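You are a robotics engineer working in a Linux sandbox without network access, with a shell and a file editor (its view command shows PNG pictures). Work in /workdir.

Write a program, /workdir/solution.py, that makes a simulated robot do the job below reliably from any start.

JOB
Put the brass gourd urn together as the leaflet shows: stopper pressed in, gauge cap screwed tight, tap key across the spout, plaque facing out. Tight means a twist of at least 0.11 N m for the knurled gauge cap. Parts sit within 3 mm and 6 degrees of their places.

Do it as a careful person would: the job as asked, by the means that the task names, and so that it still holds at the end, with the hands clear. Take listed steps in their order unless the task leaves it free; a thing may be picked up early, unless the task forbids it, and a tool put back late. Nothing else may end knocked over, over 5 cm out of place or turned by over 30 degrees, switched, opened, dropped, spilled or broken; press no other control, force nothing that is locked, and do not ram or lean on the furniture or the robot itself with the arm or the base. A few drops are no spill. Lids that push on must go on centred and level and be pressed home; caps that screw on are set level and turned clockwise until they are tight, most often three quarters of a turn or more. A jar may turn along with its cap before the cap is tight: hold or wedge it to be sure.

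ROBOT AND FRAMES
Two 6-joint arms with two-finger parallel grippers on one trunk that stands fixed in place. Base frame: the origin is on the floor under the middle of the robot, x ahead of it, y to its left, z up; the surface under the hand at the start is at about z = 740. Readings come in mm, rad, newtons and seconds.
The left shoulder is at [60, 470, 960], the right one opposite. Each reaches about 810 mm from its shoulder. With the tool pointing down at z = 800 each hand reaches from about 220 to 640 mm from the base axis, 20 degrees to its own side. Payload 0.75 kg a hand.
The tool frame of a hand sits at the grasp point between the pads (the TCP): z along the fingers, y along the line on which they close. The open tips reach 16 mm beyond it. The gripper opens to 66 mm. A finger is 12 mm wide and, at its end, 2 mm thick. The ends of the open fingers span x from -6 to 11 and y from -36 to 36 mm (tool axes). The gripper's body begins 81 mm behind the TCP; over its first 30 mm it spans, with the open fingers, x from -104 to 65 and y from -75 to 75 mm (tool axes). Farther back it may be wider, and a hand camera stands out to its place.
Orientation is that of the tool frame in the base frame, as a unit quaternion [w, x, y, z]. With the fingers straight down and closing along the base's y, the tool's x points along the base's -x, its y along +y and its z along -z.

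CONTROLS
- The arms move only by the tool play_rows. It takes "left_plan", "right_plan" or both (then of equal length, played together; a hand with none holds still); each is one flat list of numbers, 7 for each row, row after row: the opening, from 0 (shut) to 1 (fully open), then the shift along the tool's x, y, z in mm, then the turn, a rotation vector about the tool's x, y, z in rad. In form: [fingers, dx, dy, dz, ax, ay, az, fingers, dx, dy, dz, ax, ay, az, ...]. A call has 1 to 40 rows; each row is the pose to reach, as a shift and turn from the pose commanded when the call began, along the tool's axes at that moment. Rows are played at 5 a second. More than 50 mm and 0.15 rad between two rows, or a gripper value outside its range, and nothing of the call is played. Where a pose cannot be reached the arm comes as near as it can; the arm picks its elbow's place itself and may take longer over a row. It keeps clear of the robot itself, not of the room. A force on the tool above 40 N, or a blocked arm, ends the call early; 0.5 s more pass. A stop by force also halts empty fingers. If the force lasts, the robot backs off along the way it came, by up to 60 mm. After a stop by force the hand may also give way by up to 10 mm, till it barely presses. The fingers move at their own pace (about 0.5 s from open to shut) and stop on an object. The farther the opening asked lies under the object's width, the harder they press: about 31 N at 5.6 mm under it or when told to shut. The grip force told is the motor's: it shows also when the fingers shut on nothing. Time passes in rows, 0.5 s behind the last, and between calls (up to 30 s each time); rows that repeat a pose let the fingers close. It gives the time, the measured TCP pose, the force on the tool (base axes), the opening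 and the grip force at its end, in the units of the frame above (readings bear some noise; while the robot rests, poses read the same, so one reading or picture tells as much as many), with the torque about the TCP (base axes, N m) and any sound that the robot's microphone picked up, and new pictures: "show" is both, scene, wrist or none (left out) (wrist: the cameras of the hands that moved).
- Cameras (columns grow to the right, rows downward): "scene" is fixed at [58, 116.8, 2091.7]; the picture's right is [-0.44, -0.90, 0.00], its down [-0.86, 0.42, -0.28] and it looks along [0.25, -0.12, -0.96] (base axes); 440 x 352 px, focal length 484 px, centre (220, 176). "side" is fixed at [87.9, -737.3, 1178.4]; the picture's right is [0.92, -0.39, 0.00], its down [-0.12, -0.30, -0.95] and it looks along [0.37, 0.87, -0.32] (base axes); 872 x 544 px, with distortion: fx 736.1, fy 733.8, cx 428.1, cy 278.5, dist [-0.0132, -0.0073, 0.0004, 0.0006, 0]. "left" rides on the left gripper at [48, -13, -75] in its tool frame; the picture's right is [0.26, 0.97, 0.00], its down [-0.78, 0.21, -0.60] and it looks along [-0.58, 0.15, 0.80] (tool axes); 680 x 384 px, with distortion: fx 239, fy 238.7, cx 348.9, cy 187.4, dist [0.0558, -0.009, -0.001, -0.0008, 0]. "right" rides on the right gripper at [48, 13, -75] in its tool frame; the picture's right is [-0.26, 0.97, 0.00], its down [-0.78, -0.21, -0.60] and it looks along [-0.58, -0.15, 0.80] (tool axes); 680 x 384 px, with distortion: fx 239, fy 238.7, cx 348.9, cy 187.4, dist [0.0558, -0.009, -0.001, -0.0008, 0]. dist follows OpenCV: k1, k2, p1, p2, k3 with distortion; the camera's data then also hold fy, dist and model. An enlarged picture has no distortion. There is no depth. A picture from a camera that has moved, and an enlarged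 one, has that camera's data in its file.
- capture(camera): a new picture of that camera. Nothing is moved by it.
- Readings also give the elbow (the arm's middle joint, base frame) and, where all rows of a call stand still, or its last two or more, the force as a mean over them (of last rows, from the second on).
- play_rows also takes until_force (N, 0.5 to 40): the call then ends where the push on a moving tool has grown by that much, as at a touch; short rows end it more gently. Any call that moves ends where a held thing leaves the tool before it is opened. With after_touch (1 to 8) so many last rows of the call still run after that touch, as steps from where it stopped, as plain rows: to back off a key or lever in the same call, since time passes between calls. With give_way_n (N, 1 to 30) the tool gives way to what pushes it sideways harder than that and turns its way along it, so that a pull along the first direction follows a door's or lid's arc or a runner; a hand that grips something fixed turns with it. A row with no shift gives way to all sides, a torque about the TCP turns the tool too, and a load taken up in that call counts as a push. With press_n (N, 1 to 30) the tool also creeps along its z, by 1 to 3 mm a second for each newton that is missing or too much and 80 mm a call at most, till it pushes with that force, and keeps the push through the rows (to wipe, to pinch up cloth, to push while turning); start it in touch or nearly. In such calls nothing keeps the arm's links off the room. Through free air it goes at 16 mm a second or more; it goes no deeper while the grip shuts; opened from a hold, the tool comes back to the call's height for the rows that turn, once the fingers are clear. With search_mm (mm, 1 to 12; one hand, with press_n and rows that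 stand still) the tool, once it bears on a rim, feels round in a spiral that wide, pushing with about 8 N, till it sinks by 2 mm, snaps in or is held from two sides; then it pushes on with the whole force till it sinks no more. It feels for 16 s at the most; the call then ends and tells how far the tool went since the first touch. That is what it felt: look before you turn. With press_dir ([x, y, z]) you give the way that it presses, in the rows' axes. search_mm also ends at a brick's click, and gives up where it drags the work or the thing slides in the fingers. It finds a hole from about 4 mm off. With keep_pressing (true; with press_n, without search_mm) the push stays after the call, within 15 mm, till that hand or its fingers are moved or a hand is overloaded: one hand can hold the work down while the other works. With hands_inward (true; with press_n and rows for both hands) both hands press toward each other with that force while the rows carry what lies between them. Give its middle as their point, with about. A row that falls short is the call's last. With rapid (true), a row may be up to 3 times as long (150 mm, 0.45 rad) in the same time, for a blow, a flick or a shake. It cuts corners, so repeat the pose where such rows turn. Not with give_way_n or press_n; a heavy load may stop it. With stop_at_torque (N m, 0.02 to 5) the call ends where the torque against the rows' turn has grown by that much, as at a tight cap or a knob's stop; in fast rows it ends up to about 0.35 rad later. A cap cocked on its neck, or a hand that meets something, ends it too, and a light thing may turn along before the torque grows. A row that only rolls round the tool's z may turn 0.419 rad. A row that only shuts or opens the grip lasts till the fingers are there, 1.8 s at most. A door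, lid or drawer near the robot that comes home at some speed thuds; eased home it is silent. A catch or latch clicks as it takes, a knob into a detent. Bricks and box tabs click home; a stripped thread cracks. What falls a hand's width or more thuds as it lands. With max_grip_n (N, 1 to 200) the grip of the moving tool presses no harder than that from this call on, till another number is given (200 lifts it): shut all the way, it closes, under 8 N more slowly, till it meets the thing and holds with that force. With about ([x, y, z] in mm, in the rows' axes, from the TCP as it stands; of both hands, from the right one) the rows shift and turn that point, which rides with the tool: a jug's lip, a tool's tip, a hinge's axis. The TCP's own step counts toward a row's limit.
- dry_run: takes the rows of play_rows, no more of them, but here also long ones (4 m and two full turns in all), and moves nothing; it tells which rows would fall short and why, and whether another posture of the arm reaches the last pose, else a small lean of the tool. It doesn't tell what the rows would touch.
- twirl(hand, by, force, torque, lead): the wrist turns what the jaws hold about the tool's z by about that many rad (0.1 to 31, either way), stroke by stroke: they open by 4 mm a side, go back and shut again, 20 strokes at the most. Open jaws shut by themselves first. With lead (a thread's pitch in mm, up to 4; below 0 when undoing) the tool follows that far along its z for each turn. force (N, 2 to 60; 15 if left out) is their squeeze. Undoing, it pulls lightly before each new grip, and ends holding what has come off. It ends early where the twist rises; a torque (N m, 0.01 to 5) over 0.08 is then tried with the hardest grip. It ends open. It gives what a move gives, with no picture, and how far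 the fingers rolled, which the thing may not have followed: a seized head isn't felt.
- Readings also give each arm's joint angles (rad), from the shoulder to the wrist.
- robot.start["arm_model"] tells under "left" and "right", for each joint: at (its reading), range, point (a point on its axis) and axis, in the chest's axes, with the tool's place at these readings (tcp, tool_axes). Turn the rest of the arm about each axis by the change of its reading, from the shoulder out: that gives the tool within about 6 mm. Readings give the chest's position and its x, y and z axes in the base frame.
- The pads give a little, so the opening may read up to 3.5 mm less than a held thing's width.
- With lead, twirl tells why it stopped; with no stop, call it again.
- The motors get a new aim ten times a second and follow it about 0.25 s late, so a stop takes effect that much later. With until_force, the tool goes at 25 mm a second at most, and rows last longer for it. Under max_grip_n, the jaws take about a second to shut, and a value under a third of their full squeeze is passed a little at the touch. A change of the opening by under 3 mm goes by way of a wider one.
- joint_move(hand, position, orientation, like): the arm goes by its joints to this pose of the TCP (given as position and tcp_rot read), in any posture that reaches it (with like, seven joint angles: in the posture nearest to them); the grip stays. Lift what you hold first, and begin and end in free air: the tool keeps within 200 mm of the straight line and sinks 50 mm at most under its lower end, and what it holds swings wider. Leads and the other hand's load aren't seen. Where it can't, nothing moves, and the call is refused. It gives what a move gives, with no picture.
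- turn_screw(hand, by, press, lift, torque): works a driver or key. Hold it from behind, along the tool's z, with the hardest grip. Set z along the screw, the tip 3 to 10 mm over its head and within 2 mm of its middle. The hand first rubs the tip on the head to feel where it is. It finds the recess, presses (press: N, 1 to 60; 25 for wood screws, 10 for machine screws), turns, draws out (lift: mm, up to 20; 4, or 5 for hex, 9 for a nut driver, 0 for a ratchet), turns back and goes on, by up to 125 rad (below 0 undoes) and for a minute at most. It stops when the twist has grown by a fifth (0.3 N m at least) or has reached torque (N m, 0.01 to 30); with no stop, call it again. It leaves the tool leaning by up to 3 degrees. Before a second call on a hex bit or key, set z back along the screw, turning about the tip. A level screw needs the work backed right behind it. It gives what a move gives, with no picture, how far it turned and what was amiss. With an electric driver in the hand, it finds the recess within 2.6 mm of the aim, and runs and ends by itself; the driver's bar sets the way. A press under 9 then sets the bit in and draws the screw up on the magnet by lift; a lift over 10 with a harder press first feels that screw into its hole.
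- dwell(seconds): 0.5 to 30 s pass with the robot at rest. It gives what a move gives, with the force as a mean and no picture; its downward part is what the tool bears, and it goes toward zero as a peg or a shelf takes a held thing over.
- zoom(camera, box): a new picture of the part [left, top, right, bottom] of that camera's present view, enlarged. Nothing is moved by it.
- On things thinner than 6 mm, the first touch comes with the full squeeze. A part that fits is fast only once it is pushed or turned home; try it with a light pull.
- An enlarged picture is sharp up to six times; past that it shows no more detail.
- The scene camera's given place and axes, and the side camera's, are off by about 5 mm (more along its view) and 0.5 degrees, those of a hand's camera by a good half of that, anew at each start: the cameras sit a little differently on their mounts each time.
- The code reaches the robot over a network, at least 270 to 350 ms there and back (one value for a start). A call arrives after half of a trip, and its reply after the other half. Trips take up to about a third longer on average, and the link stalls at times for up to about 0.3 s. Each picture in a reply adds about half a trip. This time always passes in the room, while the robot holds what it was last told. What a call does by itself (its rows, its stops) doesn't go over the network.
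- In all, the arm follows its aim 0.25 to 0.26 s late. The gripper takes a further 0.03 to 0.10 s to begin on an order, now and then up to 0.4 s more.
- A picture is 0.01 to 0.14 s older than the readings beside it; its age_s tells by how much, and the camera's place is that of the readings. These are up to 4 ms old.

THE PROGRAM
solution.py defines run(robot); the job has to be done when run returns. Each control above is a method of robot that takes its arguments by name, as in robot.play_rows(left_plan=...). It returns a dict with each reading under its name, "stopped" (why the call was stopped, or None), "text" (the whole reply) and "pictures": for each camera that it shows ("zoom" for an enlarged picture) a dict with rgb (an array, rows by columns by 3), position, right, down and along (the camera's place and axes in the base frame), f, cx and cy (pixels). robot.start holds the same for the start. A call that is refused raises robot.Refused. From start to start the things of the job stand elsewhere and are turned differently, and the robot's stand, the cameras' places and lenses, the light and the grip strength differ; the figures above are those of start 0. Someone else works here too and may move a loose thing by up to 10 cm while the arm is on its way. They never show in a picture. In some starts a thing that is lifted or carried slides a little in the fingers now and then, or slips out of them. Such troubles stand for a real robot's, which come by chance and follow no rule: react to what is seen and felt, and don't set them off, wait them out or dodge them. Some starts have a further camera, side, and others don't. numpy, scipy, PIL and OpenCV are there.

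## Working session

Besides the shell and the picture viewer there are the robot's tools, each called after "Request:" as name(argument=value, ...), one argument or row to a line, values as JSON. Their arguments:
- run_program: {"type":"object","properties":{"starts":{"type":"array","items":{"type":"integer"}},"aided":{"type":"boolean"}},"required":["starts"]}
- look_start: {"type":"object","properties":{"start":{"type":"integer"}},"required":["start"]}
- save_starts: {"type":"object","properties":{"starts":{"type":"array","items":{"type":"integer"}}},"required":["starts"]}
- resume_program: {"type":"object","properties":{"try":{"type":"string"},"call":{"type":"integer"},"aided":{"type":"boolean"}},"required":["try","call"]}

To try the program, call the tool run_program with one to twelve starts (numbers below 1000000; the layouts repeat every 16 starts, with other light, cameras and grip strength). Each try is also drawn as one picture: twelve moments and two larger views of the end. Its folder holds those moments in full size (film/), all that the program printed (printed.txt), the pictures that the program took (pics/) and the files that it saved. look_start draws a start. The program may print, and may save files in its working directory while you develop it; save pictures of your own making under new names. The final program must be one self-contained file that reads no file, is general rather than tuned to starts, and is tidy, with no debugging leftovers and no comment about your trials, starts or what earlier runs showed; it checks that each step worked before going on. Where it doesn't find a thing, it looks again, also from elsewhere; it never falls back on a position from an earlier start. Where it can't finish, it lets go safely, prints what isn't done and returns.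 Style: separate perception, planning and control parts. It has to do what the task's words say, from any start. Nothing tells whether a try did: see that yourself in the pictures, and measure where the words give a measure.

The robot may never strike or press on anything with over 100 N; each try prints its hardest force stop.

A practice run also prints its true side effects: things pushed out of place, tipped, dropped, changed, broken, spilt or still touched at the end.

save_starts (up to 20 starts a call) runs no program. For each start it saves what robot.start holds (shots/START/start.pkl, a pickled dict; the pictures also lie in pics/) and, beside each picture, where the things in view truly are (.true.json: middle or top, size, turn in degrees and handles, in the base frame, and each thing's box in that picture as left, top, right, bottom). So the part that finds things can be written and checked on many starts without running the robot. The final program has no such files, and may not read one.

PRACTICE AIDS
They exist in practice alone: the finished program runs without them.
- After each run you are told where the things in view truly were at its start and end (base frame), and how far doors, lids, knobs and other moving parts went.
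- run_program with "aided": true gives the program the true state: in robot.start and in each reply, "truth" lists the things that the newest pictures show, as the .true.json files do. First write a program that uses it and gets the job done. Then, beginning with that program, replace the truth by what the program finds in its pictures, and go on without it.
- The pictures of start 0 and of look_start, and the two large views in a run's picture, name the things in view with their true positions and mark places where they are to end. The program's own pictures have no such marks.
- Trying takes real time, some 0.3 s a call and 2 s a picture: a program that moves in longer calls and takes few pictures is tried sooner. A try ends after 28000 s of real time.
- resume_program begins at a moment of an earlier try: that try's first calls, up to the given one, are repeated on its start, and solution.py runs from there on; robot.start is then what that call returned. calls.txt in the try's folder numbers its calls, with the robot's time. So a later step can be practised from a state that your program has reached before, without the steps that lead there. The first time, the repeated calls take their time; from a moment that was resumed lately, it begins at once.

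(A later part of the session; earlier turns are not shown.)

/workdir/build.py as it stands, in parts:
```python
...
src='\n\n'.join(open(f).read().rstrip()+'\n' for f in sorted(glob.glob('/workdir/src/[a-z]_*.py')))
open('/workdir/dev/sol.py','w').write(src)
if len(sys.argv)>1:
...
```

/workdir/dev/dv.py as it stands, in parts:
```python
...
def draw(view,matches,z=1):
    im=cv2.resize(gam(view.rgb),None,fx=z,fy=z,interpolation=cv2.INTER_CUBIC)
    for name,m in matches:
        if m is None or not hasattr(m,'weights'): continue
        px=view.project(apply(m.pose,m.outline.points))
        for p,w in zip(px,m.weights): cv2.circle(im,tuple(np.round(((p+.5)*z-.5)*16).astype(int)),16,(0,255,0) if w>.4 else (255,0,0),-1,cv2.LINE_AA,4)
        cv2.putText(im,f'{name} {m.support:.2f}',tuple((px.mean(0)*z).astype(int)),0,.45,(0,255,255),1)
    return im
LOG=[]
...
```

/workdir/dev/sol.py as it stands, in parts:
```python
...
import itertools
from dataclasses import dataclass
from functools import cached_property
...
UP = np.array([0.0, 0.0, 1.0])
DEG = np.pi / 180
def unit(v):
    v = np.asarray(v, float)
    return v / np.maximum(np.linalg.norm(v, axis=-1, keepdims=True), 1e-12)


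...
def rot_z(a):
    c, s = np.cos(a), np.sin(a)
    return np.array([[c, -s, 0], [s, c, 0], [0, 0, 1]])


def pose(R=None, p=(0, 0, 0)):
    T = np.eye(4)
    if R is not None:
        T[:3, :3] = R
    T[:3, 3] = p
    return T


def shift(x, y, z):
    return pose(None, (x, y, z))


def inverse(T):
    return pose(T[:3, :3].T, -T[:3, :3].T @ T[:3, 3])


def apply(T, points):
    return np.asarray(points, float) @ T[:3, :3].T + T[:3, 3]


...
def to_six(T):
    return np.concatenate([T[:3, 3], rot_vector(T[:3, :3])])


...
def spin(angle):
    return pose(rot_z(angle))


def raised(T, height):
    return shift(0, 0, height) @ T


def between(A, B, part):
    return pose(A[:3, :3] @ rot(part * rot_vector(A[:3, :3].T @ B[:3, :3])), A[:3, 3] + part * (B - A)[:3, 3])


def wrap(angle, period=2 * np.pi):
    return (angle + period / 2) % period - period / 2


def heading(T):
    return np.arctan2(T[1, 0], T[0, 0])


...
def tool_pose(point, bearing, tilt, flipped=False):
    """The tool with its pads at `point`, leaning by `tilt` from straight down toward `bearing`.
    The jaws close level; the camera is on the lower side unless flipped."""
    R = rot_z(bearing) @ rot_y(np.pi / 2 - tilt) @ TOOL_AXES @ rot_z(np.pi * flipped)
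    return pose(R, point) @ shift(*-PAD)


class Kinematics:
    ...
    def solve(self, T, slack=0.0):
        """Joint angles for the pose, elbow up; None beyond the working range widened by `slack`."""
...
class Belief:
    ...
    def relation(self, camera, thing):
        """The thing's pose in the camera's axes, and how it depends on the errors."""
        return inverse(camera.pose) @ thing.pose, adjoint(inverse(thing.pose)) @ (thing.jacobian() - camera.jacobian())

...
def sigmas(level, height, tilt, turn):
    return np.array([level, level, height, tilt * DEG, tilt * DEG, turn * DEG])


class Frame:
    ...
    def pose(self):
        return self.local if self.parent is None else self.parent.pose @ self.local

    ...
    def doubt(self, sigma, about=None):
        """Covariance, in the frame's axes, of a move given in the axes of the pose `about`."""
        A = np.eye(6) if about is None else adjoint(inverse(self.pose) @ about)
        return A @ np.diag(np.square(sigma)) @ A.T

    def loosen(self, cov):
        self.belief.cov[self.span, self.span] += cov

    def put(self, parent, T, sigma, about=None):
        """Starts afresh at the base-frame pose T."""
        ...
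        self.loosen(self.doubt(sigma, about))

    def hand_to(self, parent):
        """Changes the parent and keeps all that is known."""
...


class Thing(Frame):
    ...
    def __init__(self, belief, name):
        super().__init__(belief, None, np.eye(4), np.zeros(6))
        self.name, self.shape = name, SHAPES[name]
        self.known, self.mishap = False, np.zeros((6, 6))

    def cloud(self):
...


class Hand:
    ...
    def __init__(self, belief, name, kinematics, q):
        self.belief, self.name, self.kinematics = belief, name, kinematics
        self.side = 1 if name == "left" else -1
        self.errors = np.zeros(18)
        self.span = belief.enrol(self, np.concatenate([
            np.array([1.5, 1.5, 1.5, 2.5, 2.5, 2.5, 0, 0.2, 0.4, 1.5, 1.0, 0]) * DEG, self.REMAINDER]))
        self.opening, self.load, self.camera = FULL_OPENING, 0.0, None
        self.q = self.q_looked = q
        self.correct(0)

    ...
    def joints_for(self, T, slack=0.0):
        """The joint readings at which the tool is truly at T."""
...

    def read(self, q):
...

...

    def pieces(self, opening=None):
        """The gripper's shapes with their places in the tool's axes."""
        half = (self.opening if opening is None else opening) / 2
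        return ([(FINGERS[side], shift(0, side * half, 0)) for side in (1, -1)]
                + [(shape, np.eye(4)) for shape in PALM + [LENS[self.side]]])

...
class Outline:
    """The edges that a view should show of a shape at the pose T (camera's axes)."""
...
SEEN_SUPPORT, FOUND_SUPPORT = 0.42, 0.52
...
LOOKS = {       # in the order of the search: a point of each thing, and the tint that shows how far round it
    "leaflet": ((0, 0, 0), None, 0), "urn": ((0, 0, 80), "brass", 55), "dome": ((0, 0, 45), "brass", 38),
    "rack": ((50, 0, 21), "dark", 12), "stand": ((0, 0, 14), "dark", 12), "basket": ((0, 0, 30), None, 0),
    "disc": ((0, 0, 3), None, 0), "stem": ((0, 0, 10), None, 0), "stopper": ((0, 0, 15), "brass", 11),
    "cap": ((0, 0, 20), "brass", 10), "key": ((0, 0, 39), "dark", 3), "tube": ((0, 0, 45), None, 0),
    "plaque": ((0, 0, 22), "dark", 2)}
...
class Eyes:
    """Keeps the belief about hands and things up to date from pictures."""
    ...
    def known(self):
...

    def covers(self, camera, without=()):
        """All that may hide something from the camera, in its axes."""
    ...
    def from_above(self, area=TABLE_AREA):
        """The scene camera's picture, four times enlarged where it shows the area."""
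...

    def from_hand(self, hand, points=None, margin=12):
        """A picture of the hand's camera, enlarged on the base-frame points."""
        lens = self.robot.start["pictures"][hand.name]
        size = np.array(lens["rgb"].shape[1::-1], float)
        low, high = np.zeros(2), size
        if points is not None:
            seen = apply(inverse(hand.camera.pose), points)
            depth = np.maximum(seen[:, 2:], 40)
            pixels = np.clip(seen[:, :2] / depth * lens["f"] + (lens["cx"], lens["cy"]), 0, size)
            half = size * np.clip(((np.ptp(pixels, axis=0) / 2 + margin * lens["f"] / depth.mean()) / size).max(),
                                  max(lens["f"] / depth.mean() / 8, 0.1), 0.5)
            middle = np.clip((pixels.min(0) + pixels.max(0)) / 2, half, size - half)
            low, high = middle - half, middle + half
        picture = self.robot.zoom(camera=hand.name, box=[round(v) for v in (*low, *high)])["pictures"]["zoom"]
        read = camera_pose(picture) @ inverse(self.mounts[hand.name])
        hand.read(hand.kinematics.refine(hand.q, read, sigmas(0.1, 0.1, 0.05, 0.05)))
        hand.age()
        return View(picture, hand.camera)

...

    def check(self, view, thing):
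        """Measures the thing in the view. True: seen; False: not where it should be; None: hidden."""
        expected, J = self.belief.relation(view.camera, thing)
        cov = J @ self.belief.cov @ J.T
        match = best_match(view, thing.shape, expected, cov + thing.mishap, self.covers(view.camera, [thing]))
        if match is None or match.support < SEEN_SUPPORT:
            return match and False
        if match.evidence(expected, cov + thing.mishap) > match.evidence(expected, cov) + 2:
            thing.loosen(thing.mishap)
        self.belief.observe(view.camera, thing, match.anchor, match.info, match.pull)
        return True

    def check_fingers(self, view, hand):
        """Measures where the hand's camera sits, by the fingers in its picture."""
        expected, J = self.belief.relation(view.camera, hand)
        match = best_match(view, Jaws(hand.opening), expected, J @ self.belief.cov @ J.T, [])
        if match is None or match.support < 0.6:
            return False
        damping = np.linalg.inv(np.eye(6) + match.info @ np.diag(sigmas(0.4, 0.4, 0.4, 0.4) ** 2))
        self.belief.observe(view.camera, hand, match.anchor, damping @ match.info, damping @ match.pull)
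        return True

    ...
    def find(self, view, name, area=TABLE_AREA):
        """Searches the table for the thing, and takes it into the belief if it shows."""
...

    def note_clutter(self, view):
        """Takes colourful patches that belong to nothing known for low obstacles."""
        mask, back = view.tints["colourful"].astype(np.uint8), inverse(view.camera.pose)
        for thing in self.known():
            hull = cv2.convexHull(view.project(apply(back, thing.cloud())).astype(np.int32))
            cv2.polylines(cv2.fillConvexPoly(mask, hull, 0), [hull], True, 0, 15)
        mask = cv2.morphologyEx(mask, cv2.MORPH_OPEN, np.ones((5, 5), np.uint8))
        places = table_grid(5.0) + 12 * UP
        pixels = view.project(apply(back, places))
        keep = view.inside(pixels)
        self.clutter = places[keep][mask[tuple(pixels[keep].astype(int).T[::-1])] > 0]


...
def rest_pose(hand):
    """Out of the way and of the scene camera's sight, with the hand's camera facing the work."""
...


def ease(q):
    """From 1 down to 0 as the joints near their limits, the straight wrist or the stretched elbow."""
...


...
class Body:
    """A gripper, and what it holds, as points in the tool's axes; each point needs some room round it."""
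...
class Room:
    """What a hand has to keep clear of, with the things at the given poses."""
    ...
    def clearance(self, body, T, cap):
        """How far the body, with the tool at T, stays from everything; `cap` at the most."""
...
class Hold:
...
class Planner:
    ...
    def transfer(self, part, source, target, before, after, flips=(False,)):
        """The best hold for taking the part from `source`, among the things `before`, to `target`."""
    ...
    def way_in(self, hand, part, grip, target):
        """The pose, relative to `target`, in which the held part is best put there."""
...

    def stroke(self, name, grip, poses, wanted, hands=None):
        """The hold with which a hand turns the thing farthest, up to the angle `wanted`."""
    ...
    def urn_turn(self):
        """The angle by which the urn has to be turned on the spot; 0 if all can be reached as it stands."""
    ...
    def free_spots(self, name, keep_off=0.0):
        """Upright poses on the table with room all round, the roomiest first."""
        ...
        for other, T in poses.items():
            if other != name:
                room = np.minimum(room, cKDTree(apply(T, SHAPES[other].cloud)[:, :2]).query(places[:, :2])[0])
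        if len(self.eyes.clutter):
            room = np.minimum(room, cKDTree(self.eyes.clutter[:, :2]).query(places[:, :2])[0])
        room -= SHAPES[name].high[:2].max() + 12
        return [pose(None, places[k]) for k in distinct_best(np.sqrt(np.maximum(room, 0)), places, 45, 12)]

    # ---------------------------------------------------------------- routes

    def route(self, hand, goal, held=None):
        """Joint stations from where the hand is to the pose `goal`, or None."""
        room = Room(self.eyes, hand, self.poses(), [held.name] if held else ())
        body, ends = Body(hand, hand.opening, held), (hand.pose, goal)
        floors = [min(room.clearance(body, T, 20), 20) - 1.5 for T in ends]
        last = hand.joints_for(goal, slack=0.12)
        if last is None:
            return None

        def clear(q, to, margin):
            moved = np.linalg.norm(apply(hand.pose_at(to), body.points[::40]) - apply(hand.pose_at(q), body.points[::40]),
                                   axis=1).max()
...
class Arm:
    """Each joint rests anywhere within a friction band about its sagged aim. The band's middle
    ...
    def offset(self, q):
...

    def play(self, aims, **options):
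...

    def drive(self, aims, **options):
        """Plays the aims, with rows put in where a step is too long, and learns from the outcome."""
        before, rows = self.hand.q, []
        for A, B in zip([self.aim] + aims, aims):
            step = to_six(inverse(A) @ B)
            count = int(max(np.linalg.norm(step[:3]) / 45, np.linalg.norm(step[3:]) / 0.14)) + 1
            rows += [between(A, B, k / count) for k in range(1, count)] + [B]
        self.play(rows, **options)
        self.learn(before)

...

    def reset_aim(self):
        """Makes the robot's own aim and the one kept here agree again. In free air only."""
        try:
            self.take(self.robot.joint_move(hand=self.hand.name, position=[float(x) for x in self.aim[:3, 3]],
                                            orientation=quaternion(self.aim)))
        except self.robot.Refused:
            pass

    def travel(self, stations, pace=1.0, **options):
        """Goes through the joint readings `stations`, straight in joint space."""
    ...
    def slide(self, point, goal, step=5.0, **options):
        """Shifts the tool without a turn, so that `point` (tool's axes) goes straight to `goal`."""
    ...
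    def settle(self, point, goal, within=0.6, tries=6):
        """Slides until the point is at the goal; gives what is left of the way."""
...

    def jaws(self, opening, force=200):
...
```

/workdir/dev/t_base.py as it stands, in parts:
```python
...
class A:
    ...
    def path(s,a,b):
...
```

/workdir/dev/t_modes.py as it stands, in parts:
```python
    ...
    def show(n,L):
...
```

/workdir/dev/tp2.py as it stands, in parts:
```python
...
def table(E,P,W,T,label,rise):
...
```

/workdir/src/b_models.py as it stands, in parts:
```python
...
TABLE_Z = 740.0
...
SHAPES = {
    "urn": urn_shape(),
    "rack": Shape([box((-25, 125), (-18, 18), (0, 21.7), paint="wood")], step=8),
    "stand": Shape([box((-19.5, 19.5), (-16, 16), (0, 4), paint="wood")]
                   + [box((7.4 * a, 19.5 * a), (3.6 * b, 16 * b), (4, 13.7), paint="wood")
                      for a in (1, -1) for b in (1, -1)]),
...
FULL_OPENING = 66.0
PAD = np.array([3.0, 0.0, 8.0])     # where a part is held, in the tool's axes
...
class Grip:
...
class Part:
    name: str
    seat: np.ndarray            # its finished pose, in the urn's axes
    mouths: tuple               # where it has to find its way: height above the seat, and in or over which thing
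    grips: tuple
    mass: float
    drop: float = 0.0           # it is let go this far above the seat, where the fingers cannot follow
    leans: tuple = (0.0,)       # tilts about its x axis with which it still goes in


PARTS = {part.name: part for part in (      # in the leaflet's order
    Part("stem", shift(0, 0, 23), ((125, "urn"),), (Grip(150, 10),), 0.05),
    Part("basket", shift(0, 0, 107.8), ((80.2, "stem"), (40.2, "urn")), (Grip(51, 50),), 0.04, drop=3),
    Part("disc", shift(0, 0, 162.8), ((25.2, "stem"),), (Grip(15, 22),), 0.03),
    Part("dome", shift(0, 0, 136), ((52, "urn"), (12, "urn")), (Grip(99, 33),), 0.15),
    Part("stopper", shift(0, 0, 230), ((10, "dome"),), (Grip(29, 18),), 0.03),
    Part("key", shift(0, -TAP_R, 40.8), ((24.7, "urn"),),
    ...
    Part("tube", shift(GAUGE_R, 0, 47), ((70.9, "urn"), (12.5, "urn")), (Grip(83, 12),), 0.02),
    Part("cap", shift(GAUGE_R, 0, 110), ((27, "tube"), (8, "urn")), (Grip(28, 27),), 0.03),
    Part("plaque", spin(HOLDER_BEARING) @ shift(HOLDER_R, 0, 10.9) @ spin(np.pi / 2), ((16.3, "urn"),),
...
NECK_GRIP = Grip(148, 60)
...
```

```bash
cd /workdir && python - <<'E'
p='/workdir/src/h_control.py'; s=open(p).read()
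a=s.index("    def drive("); b=s.index("    def reset_aim")
s=s[:a]+'''    def drive(self, aims, touching=False, **options):
        """Plays the aims, with rows put in where a step is too long, and learns from a move in free air."""
        before, rows = self.hand.q, []
        for A, B in zip([self.aim] + aims, aims):
            step = to_six(inverse(A) @ B)
            count = int(max(np.linalg.norm(step[:3]) / 45, np.linalg.norm(step[3:]) / 0.14)) + 1
            rows += [between(A, B, k / count) for k in range(1, count)] + [B]
        self.play(rows, **options)
        if not touching:
            self.learn(before)

    def learn(self, before):
        q, aimed = self.hand.q, self.kinematics.solve(self.aim, slack=0.3)
        if aimed is None:
            return
        lag, moved = q - aimed - self.offset(q), q - before
        self.friction_cov[:, 0, 0] += (5e-4 + 4e-3 * min(np.abs(moved).max() / 0.2, 1)) ** 2
        for j, (cov, state) in enumerate(zip(self.friction_cov, self.friction)):
            dragged = abs(lag[j]) > state[1]
            if dragged or 0.002 < abs(moved[j]) < 0.1:
                way = -np.sign(lag[j]) if dragged else np.sign(moved[j])
                row = np.array([1, -way])
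                gain = cov @ row / (row @ cov @ row + 1.5e-3 ** 2)
                state += gain * (lag[j] + way * state[1])
                cov -= np.outer(gain, row @ cov)
        self.friction[:, 0] = np.clip(self.friction[:, 0], -0.016, 0.016)
        self.friction[:, 1] = np.clip(self.friction[:, 1], 0.5 * self.BAND, 1.5 * self.BAND)

'''+s[b:]
open(p,'w').write(s)
p='/workdir/src/d_belief.py'; s=open(p).read()
s=s.replace("self.opening, self.load, self.camera = FULL_OPENING, 0.0, None","self.opening, self.load, self.held, self.camera = FULL_OPENING, 0.0, None, None")
s=s.replace('''    def pieces(self''','''    def strain(self, amount=1.5):
        """Allows for a contact force, come or gone, that bends the arm unseen."""
        last = slice(self.span.stop - 6, self.span.stop)
        self.belief.cov[last, last] += np.diag((amount * self.REMAINDER) ** 2)

    def pieces(self''')
open(p,'w').write(s)
p='/workdir/src/f_eyes.py'; s=open(p).read()
s=s.replace('''    def check(self, view, thing):''','''    def check(self, view, thing, needed=SEEN_SUPPORT):''')
s=s.replace("if match is None or match.support < SEEN_SUPPORT:","if match is None or match.support < needed:")
s=s.replace('''    def check_fingers(''','''    def look(self, hand, wanted=(), points=None):
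        """Takes a picture with the hand and measures all that shows in it; tells how the wanted things fared."""
        view, outcome = self.from_hand(hand, points), {}
        if points is None and hand.held is None:
            self.check_fingers(view, hand)
        for thing in sorted(self.known(), key=lambda thing: -thing.shape.radius):
            if thing in wanted:
                outcome[thing] = self.check(view, thing)
            elif thing.name != "leaflet" and self.shows_well(view, thing):
                self.check(view, thing, needed=0.62)
        return [outcome.get(thing) for thing in wanted]

    def shows_well(self, view, thing):
        T = self.belief.relation(view.camera, thing)[0]
        return Outline(view, thing.shape, T, self.covers(view.camera, [thing]), samples=100).extent > 250

    def check_fingers(''')
open(p,'w').write(s)
E
cat > src/i_handling.py <<'E'
# ======================================================================
# Control II: picking, setting down and turning, each checked by eye
# ======================================================================


class Setback(Exception):
    """A step did not work out; the job goes on from a new look at the things."""


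def levelled(T, height=TABLE_Z):
    return pose(rot_z(heading(T)), (T[0, 3], T[1, 3], height))


class Handling:
    def __init__(self, robot):
        self.eyes = Eyes(robot)
        self.planner, self.things, self.urn = Planner(self.eyes), self.eyes.things, self.eyes.things["urn"]
        self.arms = {hand: Arm(robot, hand) for hand in self.eyes.hands.values()}

    def seat(self, part):
        return self.urn.pose @ part.seat

    # ---------------------------------------------------------------- moving about

    def go(self, hand, T):
        """Takes the tool to T through free air, with the other arm out of the way."""
        for other in self.arms:
            if other is not hand:
                self.rest(other)
        self.follow(hand, T)

    def follow(self, hand, T):
        stations = self.planner.route(hand, T)
        if stations is None:
            raise Setback(f"the {hand.name} hand has no free way")
        self.arms[hand].travel(stations, pace=0.7 if hand.held else 1.0)

    def rest(self, hand):
        if np.linalg.norm((hand.pose - rest_pose(hand))[:3, 3]) > 35:
            self.follow(hand, rest_pose(hand))
            self.arms[hand].reset_aim()

    def align(self, hand, T, point, within=0.6, turned=1.3 * DEG):
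        """Brings the tool to the nearby pose T, exactly for `point` (tool's axes). Tells how far that was."""
        arm, goal = self.arms[hand], apply(T, point)
        way = np.linalg.norm(goal - apply(hand.pose, point))
        if np.linalg.norm(to_six(inverse(T) @ hand.pose)[3:]) > turned:
            stay = max(apply(hand.pose, point)[2] - goal[2], 2)
            q = hand.joints_for(raised(T, stay), slack=0.15)
            if q is None:
                raise Setback(f"the {hand.name} hand does not reach")
            arm.travel([q], pace=0.4)
            way += 3
        arm.settle(point, goal, within)
        return way

    def lift(self, hand, height):
        self.arms[hand].slide(PAD, apply(hand.pose, PAD) + height * UP, step=6)

    def see(self, hand, *things, about=None):
        """Measures the things with the hand's camera; the first has to show."""
        points = things[0].cloud() if about is None else np.vstack([things[0].cloud(), about])
        seen = self.eyes.look(hand, things, points)
        if not seen[0] or False in seen:
            seen = self.eyes.look(hand, things)
        for thing, shows in zip(things, seen):
            if shows is False or (shows is None and thing is things[0]):
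                thing.doubted = True
                raise Setback(f"the {thing.name} is not where it should be")

    # ---------------------------------------------------------------- gripping

    def reach_for(self, thing, hold):
        """Puts the open fingers round the thing."""
        hand, arm = hold.hand, self.arms[hold.hand]
        clear = thing.cloud()[:, 2].max() - apply(thing.pose @ hold.grasp, PAD)[2] + 17
        if abs(hand.opening - hold.grip.opening) > 2:
            arm.jaws(hold.grip.opening)
        self.go(hand, raised(thing.pose @ hold.grasp, clear + 14))
        spare = (hold.grip.opening - hold.grip.width) / 2
        for _ in range(4):
            self.see(hand, thing)
            if self.align(hand, raised(thing.pose @ hold.grasp, clear), PAD, within=min(spare / 4, 1.5)) < 4:
                break
        arm.slide(PAD, apply(thing.pose @ hold.grasp, PAD), touching=True)
        self.see(hand, thing)
        miss = arm.settle(PAD, apply(thing.pose @ hold.grasp, PAD), within=0.9, tries=3)
        if np.linalg.norm(miss) > 3:
            self.lift(hand, clear)
            raise Setback(f"the fingers do not get round the {thing.name}")

    def grip(self, thing, hold, force=200):
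        hand = hold.hand
        width = self.arms[hand].jaws(0, force)
        if not hold.grip.width - 6 < width < hold.grip.width + 3:
            self.arms[hand].jaws(hold.grip.opening)
            self.lift(hand, 30)
            thing.doubted = True
            raise Setback(f"the fingers missed the {thing.name}")
        thing.hand_to(hand)
        held = apply(thing.local, (0, 0, hold.grip.height))
        thing.local[1, 3] -= held[1]
        about = pose(thing.pose[:3, :3], apply(hand.pose, PAD))
        turn = 0 if thing.shape.round else 1
        thing.loosen(thing.doubt(sigmas(0.8, 0.5, 1.2, 2 * turn), about))
        thing.mishap = thing.doubt(sigmas(1.5, 4, 4, 4 * turn), about)
        hand.held, hand.grip = thing, hold.grip

    def pick(self, part, hold):
        thing, hand = self.things[part.name], hold.hand
        out = part.mouths[0][0] if thing.parent is self.urn else 18 * (thing.parent is not self.eyes.table)
        self.reach_for(thing, hold)
        self.grip(thing, hold)
        hand.load = part.mass
        hand.read(hand.q)
        self.lift(hand, out + 18)
        hand.strain()
        self.see(hand, thing)

    def release(self, hand, parent, T, sigma):
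        """Opens the fingers on a thing that will come to stand at T, and clears them from it."""
        thing = hand.held
        clear = thing.cloud()[:, 2].max() - apply(hand.pose, PAD)[2] + 20
        self.arms[hand].jaws(hand.grip.opening)
        hand.held, hand.load = None, 0.0
        hand.read(hand.q)
        hand.strain()
        thing.put(parent, T, sigma)
        thing.mishap = thing.doubt(3 * sigma)
        self.lift(hand, clear)
        self.see(hand, thing)

    # ---------------------------------------------------------------- setting down

    def hover(self, hand, aim, *guides):
        """Brings the held thing's foot exactly to the pose that `aim` gives after each look."""
        thing = hand.held
        for _ in range(5):
            self.see(hand, thing, *guides, about=aim()[:3, 3] + 30 * np.vstack([np.eye(3), -np.eye(3)]))
            if self.align(hand, aim() @ inverse(thing.local), thing.local[:3, 3]) < 3:
                return

    def lower(self, hand, aim, *guides, beyond=0.0):
        """Lowers the held thing to the pose that `aim` gives, in checked stages. Tells how high it stays."""
        thing, arm = hand.held, self.arms[hand]
        while True:
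            foot, goal = thing.local[:3, 3], aim()[:3, 3]
            above = thing.pose[2, 3] - goal[2]
            stage = above - 35 if above > 45 else 8 if above > 16 else -beyond
            arm.slide(foot, goal + stage * UP, step=4, touching=True)
            hand.strain(0.7)
            self.see(hand, thing, *guides, about=goal + 30 * np.vstack([np.eye(3), -np.eye(3)]))
            left = thing.pose[2, 3] - aim()[2, 3]
            if stage <= 0 or left > stage + 5:
                return left

    def insert(self, hand, part):
        """Guides the held part through its mouths down to its seat."""
        thing = hand.held
        way = self.planner.way_in(hand, part, hand.grip, raised(self.seat(part), part.drop))
        if way is None:
            raise Setback(f"the {part.name} cannot be put in as it is held")

        def aim_at(height, guide, aside=np.zeros(3)):
            def aim():
                T = shift(*aside) @ raised(self.seat(part), height) @ way
                if guide is not self.urn:
                    T[:2, 3] += (apply(guide.pose, (0, 0, guide.shape.high[2])) - self.seat(part)[:3, 3])[:2]
                return T
            return aim

        self.go(hand, aim_at(part.mouths[0][0] + 22, self.urn)() @ inverse(thing.local))
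        for (height, name), following in itertools.zip_longest(part.mouths, part.mouths[1:]):
            guide = self.things[name]
            guides = {guide, self.urn}
            for attempt in range(5):
                aside = 1.6 * (attempt > 1) * rot_z(2.1 * attempt)[0]
                self.hover(hand, aim_at(height + 4, guide, aside), *guides)
                if following:
                    through = self.lower(hand, aim_at(following[0] + 6, guide, aside), *guides) < 4
                else:
                    through = self.lower(hand, aim_at(part.drop, guide, aside), *guides, beyond=2) < part.play
                if through:
                    break
                self.lift(hand, max(aim_at(height + 6, guide)()[2, 3] - thing.pose[2, 3], 3))
                hand.strain()
            else:
                raise Setback(f"the {part.name} does not go in")

    def leave_in_urn(self, hand, part):
        thing = hand.held
        T = levelled(thing.pose, self.seat(part)[2, 3])
        T[:2, 3] = (T[:2, 3] + self.seat(part)[:2, 3]) / 2
        self.release(hand, self.urn, T, sigmas(0.8, 0.8, 1, 0 if thing.shape.round else 2))

    def set_aside(self, hand, part, spot):
        """Stands the held part on the table."""
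        thing = hand.held
        way = self.planner.way_in(hand, replace(part, mouths=((25, None),), leans=(0.0,)), hand.grip, spot)
        if way is None:
            raise Setback(f"the {part.name} cannot be set down as it is held")
        self.go(hand, raised(spot @ way, 20) @ inverse(thing.local))
        self.hover(hand, lambda: raised(spot @ way, 10))
        self.lower(hand, lambda: spot @ way, beyond=3)
        self.release(hand, self.eyes.table, levelled(thing.pose), sigmas(1.5, 0.3, 0.1, 0 if thing.shape.round else 2))

    # ---------------------------------------------------------------- turning

    def swing(self, hand, axis, angle, sink=0.0):
        """Swings the hand about the upright through `axis`."""
        start, count = hand.pose, int(abs(angle) / (5 * DEG)) + 1
        stations = [hand.joints_for(shift(*axis) @ raised(spin(angle * k / count), -sink * k / count)
                                    @ shift(*-axis) @ start, slack=0.15) for k in range(1, count + 1)]
        stations = list(itertools.takewhile(lambda q: q is not None, stations))
        if stations:
            self.arms[hand].travel(stations, pace=0.6, touching=True)
        hand.strain()
        return wrap(heading(hand.pose @ inverse(start)))

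    def turn_urn(self, angle):
        """One stroke of turning the urn on the spot, by its neck."""
        hold = self.planner.stroke("urn", NECK_GRIP, self.planner.poses(), angle)
        if hold.hand is None:
            raise Setback("no hand can turn the urn")
        self.reach_for(self.urn, hold)
        self.grip(self.urn, hold)
        self.swing(hold.hand, self.urn.pose[:3, 3], hold.turn)
        self.release(hold.hand, self.eyes.table, levelled(self.urn.pose), sigmas(2.5, 0.3, 0.1, 4))
        self.urn.mishap = self.urn.doubt(sigmas(4, 0, 0, 3))
E
python - <<'E'
p='/workdir/src/g_planning.py'; s=open(p).read()
s=s.replace('''    def route(self, hand, goal, held=None):
        """Joint stations from where the hand is to the pose `goal`, or None."""
        room = Room(self.eyes, hand, self.poses(), [held.name] if held else ())
        body, ends = Body(hand, hand.opening, held), (hand.pose, goal)''','''    def route(self, hand, goal):
        """Joint stations from where the hand is to the pose `goal`, or None."""
        room = Room(self.eyes, hand, self.poses(), [hand.held.name] if hand.held else ())
        body, ends = Body(hand, hand.opening, hand.held), (hand.pose, goal)''')
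s=s.replace('''    # ---------------------------------------------------------------- routes
''','''    def detour(self, part, before, after, keep_off=0.0):
        """For a part that cannot go straight to its seat: a hold for now, and the spot to stand it on."""
        now, best = self.poses(), (0.0, Hold(0.0), None)
        seat, bare = raised(after["urn"] @ part.seat, part.drop), replace(part, mouths=((25, None),), leans=(0.0,))
        for spot in self.free_spots(part.name, keep_off):
            for T in [spot] if SHAPES[part.name].round else [spot @ spin(k * np.pi / 4) for k in range(8)]:
                later = self.transfer(part, T, seat, before, after).quality
                first = self.transfer(bare, now[part.name], T, now, now) if later > best[0] else Hold(0.0)
                best = max(best, (min(later, first.quality), first, T), key=lambda entry: entry[0])
                if best[0] > 0.7:
                    return best
        return best

    # ---------------------------------------------------------------- routes

    def vantage(self, hand, point, bearing, tilt, distance):
        """A free pose from which the hand's camera sees the point clear of the fingers, or None."""
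        room, body = Room(self.eyes, hand, self.poses()), Body(hand, hand.opening, hand.held)
        for extra in (0, 40, 80, 120):
            T = tool_pose((0, 0, 0), bearing, tilt)
            camera = T @ hand.camera.local
            T = shift(*point - apply(camera, (distance + extra) * unit((-0.08, -0.33, 1)))) @ T
            if ease(hand.kinematics.solve(T)) > 0.3 and room.clearance(body, T, 30) >= 30:
                return T
        return None
''')
open(p,'w').write(s)
p='/workdir/src/b_models.py'; s=open(p).read()
s=s.replace('''with which it still goes in
''','''with which it still goes in
    play: float = 2.0           # it is in once it is this near its seat
''',1)
s=s.replace('(Grip(29, 18),), 0.03)','(Grip(29, 18),), 0.03, play=7)').replace('(Grip(28, 27),), 0.03)','(Grip(28, 27),), 0.03, play=9)')
open(p,'w').write(s)
p='/workdir/src/d_belief.py'; s=open(p).read()
s=s.replace("self.known, self.mishap = False, np.zeros((6, 6))","self.known, self.doubted, self.mishap = False, False, np.zeros((6, 6))")
s=s.replace("self.opening, self.load, self.held, self.camera = FULL_OPENING, 0.0, None, None","self.opening, self.load = FULL_OPENING, 0.0\n        self.camera = self.held = self.grip = None")
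open(p,'w').write(s)
E
sed -i 's/^from dataclasses import dataclass/from dataclasses import dataclass, replace/' src/a_geometry.py
cat > src/j_job.py <<'E'
# ======================================================================
# The job
# ======================================================================


class Job(Handling):
    def steps(self):
        return [self.begin, self.survey, self.calibrate, self.face_urn, self.bring_near] + [
            (lambda part=part: self.mount(part)) for part in PARTS.values()] + [self.finish]

    def begin(self):
        for hand, arm in self.arms.items():
            up = hand.kinematics.solve(raised(hand.pose, max(1060 - hand.pose[2, 3], 0)), slack=0.1)
            arm.travel([q for q in (up, hand.kinematics.solve(rest_pose(hand))) if q is not None])
            arm.reset_aim()

    def survey(self):
        view = self.eyes.from_above()
        for name in LOOKS:
            thing = self.things[name]
            if not (thing.known and self.eyes.check(view, thing)):
                thing.known = False
                if not self.eyes.find(view, name):
                    raise Setback(f"the {name} is not to be seen")
        self.eyes.note_clutter(view)

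    def calibrate(self):
        for hand in self.arms:
            self.eyes.look(hand)
            middle = self.urn.pose[:3, 3] + 70 * UP
            for turn, tilt in ((-25, 42), (25, 18)):
                toward = middle - hand.kinematics.shoulder
                T = self.planner.vantage(hand, middle, np.arctan2(toward[1], toward[0]) + turn * DEG, tilt * DEG, 330)
                if T is not None:
                    self.go(hand, T)
                    self.eyes.look(hand)

    def face_urn(self):
        left = self.planner.urn_turn()
        while abs(left) > 6 * DEG:
            before = heading(self.urn.pose)
            self.turn_urn(left)
            left -= wrap(heading(self.urn.pose) - before)

    def bring_near(self):
        poses = self.planner.poses()
        for part in PARTS.values():
            direct = self.planner.transfer(part, poses[part.name], raised(self.seat(part), part.drop), poses, poses)
            if direct.quality < 0.35:
                quality, hold, spot = self.planner.detour(part, poses, poses)
                if quality > direct.quality + 0.1:
                    self.pick(part, hold)
                    self.set_aside(hold.hand, part, spot)
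            poses[part.name] = self.seat(part)

    def mount(self, part):
        poses = self.planner.poses()
        hold = self.planner.transfer(part, poses[part.name], raised(self.seat(part), part.drop), poses, poses)
        if hold.hand is None:
            raise Setback(f"no hand can fit the {part.name}")
        self.pick(part, hold)
        self.insert(hold.hand, part)
        self.leave_in_urn(hold.hand, part)

    def finish(self):
        for hand in self.arms:
            self.rest(hand)
E
cat > dev/rig.py <<'E'
# dev wrapper: logging, overlays, checkpoints
import sys; sys.path.insert(0,'/workdir/dev')
import sol
from sol import *
import dv, pickle, os, time, json, traceback, functools
np.set_printoptions(suppress=True,precision=1,linewidth=220)
OUT=open('log.txt','w',buffering=1) if '/runs/' in os.getcwd() else sys.stdout
class S: calls=0; depth=0; job=None; truth={}; t=0; views=0
def log(*a): print(f'{S.calls:4d} '+' '*S.depth+' '.join(map(str,a)),file=OUT)
class Rec:
    def __init__(s,r): s._r=r; s.start=r.start; s.Refused=r.Refused
    def __getattr__(s,n):
        if n.startswith('_'): raise AttributeError(n)
        def f(**k):
            r=getattr(s._r,n)(**k); S.calls+=1; S.t=r.get('t',S.t)
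            if r.get('truth'): S.truth={t['name'].split()[-1]:t for t in r['truth']}
            if r.get('stopped'): log('STOPPED',r['stopped'])
            extra={k:v for k,v in r.items() if any(w in k for w in ('sound','short','heard'))}
            if extra: log('EXTRA',extra)
            return r
        return f
    def __getstate__(s): return dict(start={k:v for k,v in s.start.items()})
    def __setstate__(s,d): s.__dict__.update(d)
def six(T): v=to_six(T); return f'{v[:3]}{v[3:]/DEG}'
def flush():
    by={}
    for v,n,m in dv.LOG: by.setdefault(id(v),(v,[]))[1].append((n,m))
    for v,ms in by.values():
        cv2.imwrite(f'v{S.calls:04d}.jpg',dv.draw(v,ms)[...,::-1])
    txt=' '.join(f'{n}{m.support:.2f}'.replace('0.','.') if m else f'{n}-' for _,n,m in dv.LOG); dv.LOG.clear(); return txt
def wrapm(cls,name,after=None,quiet=False):
    f=getattr(cls,name)
    @functools.wraps(f)
    def g(self,*a,**k):
        if not quiet: log(name,*[getattr(x,'name',None) or (f'{x.hand.name} q{x.quality:.2f} tilt{np.arccos(-x.grasp[2,2])/DEG:.0f} turn{x.turn/DEG:.0f}' if isinstance(x,Hold) and x.hand else f'{x:.2f}' if isinstance(x,float) else '') for x in a]); S.depth+=1
        try: r=f(self,*a,**k)
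        except Exception as e:
            if not quiet and not getattr(e,'told',0): log('!!',repr(e)); e.told=1
            raise
        finally: S.depth-=not quiet
        if after: after(self,r,*a,**k)
        return r
    setattr(cls,name,g)
def rel(E,t):
    p=PARTS.get(t.name)
    if not p: return ''
    D=inverse(E.things['urn'].pose@p.seat)@t.pose; s=''
    if np.linalg.norm(D[:2,3])<25: s=f' seat{D[:3,3]}{to_six(D)[3:]/DEG if not t.shape.round else (D[:2,2]/DEG)}'
    if isinstance(t.parent,Hand): s+=f' inhand{apply(t.local,(0,0,t.parent.grip.height))-PAD}'
    return s
def after_look(E,r,hand,wanted=(),points=None):
    b=getattr(S,'before',None); d=to_six(inverse(b)@hand.pose)
    log('look',flush(),f'dH{np.linalg.norm(d[:3]):.1f}/{np.linalg.norm(d[3:])/DEG:.1f}',rel(E,wanted[0]) if wanted else '',f'w{hand.opening}')
def after_pic(E,r,hand,*a,**k): S.before=hand.pose.copy()
wrapm(Eyes,'look',after_look,True); wrapm(Eyes,'from_hand',after_pic,True)
wrapm(Eyes,'find',lambda E,r,v,n,*a,**k: log('find',n,r,E.things[n].pose[:3,3],' '.join(f'{m.support:.2f}' for _,_,m in dv.LOG[-5:] if m)) if not r or S.calls>40 else None,True)
wrapm(Eyes,'note_clutter',lambda *a: flush(),True)
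wrapm(Arm,'settle',lambda A,r,*a,**k: log('settle',r) if np.linalg.norm(r)>1.2 else None,True)
for n in ('pick','grip','insert','release','set_aside','turn_urn','press','screw','recover','survey','mount'):
    if hasattr(Job,n): wrapm(Job,n)
wrapm(Job,'lower',lambda J,r,*a,**k: log(f'lowered {r:.1f}'),True)
wrapm(Job,'swing',lambda J,r,h,ax,an,*a,**k: log(f'swing {an/DEG:.0f} -> {r/DEG:.0f}'),True)
def save(job,tag): pickle.dump((job,S.calls,tag),open(f'state_{S.calls}.pkl','wb')); log('saved',tag)
def load(robot,path):
    job,S.calls,tag=pickle.load(open(path,'rb')); r=job.eyes.robot; r._r=robot; r.Refused=robot.Refused; return job,tag
def main(robot,state=None,stop=None):
    job,first=load(robot,state) if state else (Job(Rec(robot)),0); t=time.time()
    try:
        for k,step in list(enumerate(job.steps()))[first:stop]:
            save(job,k); step()
    except Exception: traceback.print_exc(file=OUT); print(traceback.format_exc()[-300:])
    log('end',f'sim {S.t} real {time.time()-t:.0f}'); return job
E
cat > dev/t_run.py <<'E'
import sys; sys.path.insert(0,'/workdir/dev')
import rig
def run(robot): rig.main(robot)
E
python build.py t_run
```

```text
(no output)
```

Request:
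run_program(
  starts=[5],
)

```text
start 5: the program ran to its end; ended at 270 s after 165 calls; force stops 0; side effects: ur stem is still touched; picture: runs/020_start5/film.png
truly, at the start (base frame, mm): brass gourd urn middle [500.0, -28.0, 814.0], turned -84.0 degrees; riser stem middle [624.0, 221.0, 822.0], turned 118.0 degrees; herb basket middle [462.0, 140.0, 767.0], turned 146.0 degrees; spreader disc middle [345.0, 182.0, 748.0], turned -67.0 degrees; brass dome middle [581.0, -217.0, 792.0], turned 178.0 degrees; tap key middle [334.0, -125.0, 767.0], turned -90.0 degrees; sight tube middle [334.0, -225.0, 789.0], turned 90.0 degrees; red tea plaque middle [334.0, 60.0, 766.0], turned -90.0 degrees; brass stopper middle [464.0, -235.0, 759.0], turned 148.0 degrees; knurled gauge cap middle [333.0, -15.0, 758.0], turned 30.0 degrees; yellow packet middle [374.0, 305.0, 749.0], turned -86.0 degrees; green packet middle [459.0, 305.0, 749.0], turned -90.0 degrees; blue packet middle [544.0, 305.0, 749.0], turned -94.0 degrees; red gift box right front ear middle [389.0, 404.0, 741.0], turned to -0.0 degrees (shut 90.0, open 0.0); red gift box right side middle [484.0, 404.0, 741.0], turned to 0.0 degrees (shut 90.0, open 0.0); orange tin middle [629.0, 310.0, 749.0], turned -90.0 degrees
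truly, at the end (base frame, mm): brass gourd urn middle [500.0, -28.0, 814.0], turned -84.0 degrees; riser stem middle [529.0, -20.0, 975.0], turned 53.0 degrees; herb basket middle [462.0, 140.0, 767.0], turned 146.0 degrees; spreader disc middle [345.0, 182.0, 748.0], turned -67.0 degrees; brass dome middle [581.0, -217.0, 792.0], turned 178.0 degrees; tap key middle [334.0, -125.0, 767.0], turned -90.0 degrees; sight tube middle [334.0, -225.0, 789.0], turned 90.0 degrees; red tea plaque middle [334.0, 60.0, 766.0], turned -90.0 degrees; brass stopper middle [464.0, -235.0, 759.0], turned 148.0 degrees; knurled gauge cap middle [333.0, -15.0, 758.0], turned 30.0 degrees; gourd urn leaflet middle [827.0, 26.0, 873.0], turned -83.0 degrees
truly, parts that move: red gift box right front ear turns from 90 (shut) to 0 (open) degrees: -0 at the start, -0 to -0 on the way, -0 at the end; red gift box right side turns from 90 (shut) to 0 (open) degrees: 0 at the start, 0 to 0 on the way, 0 at the end; red gift box inner wall turns from 90 (shut) to 0 (open) degrees: -0 at the start, -0 to -0 on the way, -0 at the end; red gift box wall top turns from 90 (shut) to 0 (open) degrees: -0 at the start, -0 to -0 on the way, -0 at the end; red gift box front wall turns from 90 (shut) to 0 (open) degrees: -0 at the start, -0 to -0 on the way, -0 at the end; red gift box right back ear turns from 90 (shut) to 0 (open) degrees: 0 at the start, 0 to 0 on the way, 0 at the end; red gift box right lid wing turns from 90 (shut) to 0 (open) degrees: 0 at the start, 0 to 0 on the way, 0 at the end
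 self.insert(hold.hand, part)
    ~~~~~~~~~~~^^^^^^^^^^^^^^^^^
  File "/workdir/dev/rig.py", line 36, in g
    try: r=f(self,*a,**k)
           ~^^^^^^^^^^^^^
  File "/workdir/dev/sol.py", line 1798, in insert
    raise Setback(f"the {part.name} does not go in")
sol.Setback: the stem does not go in
```

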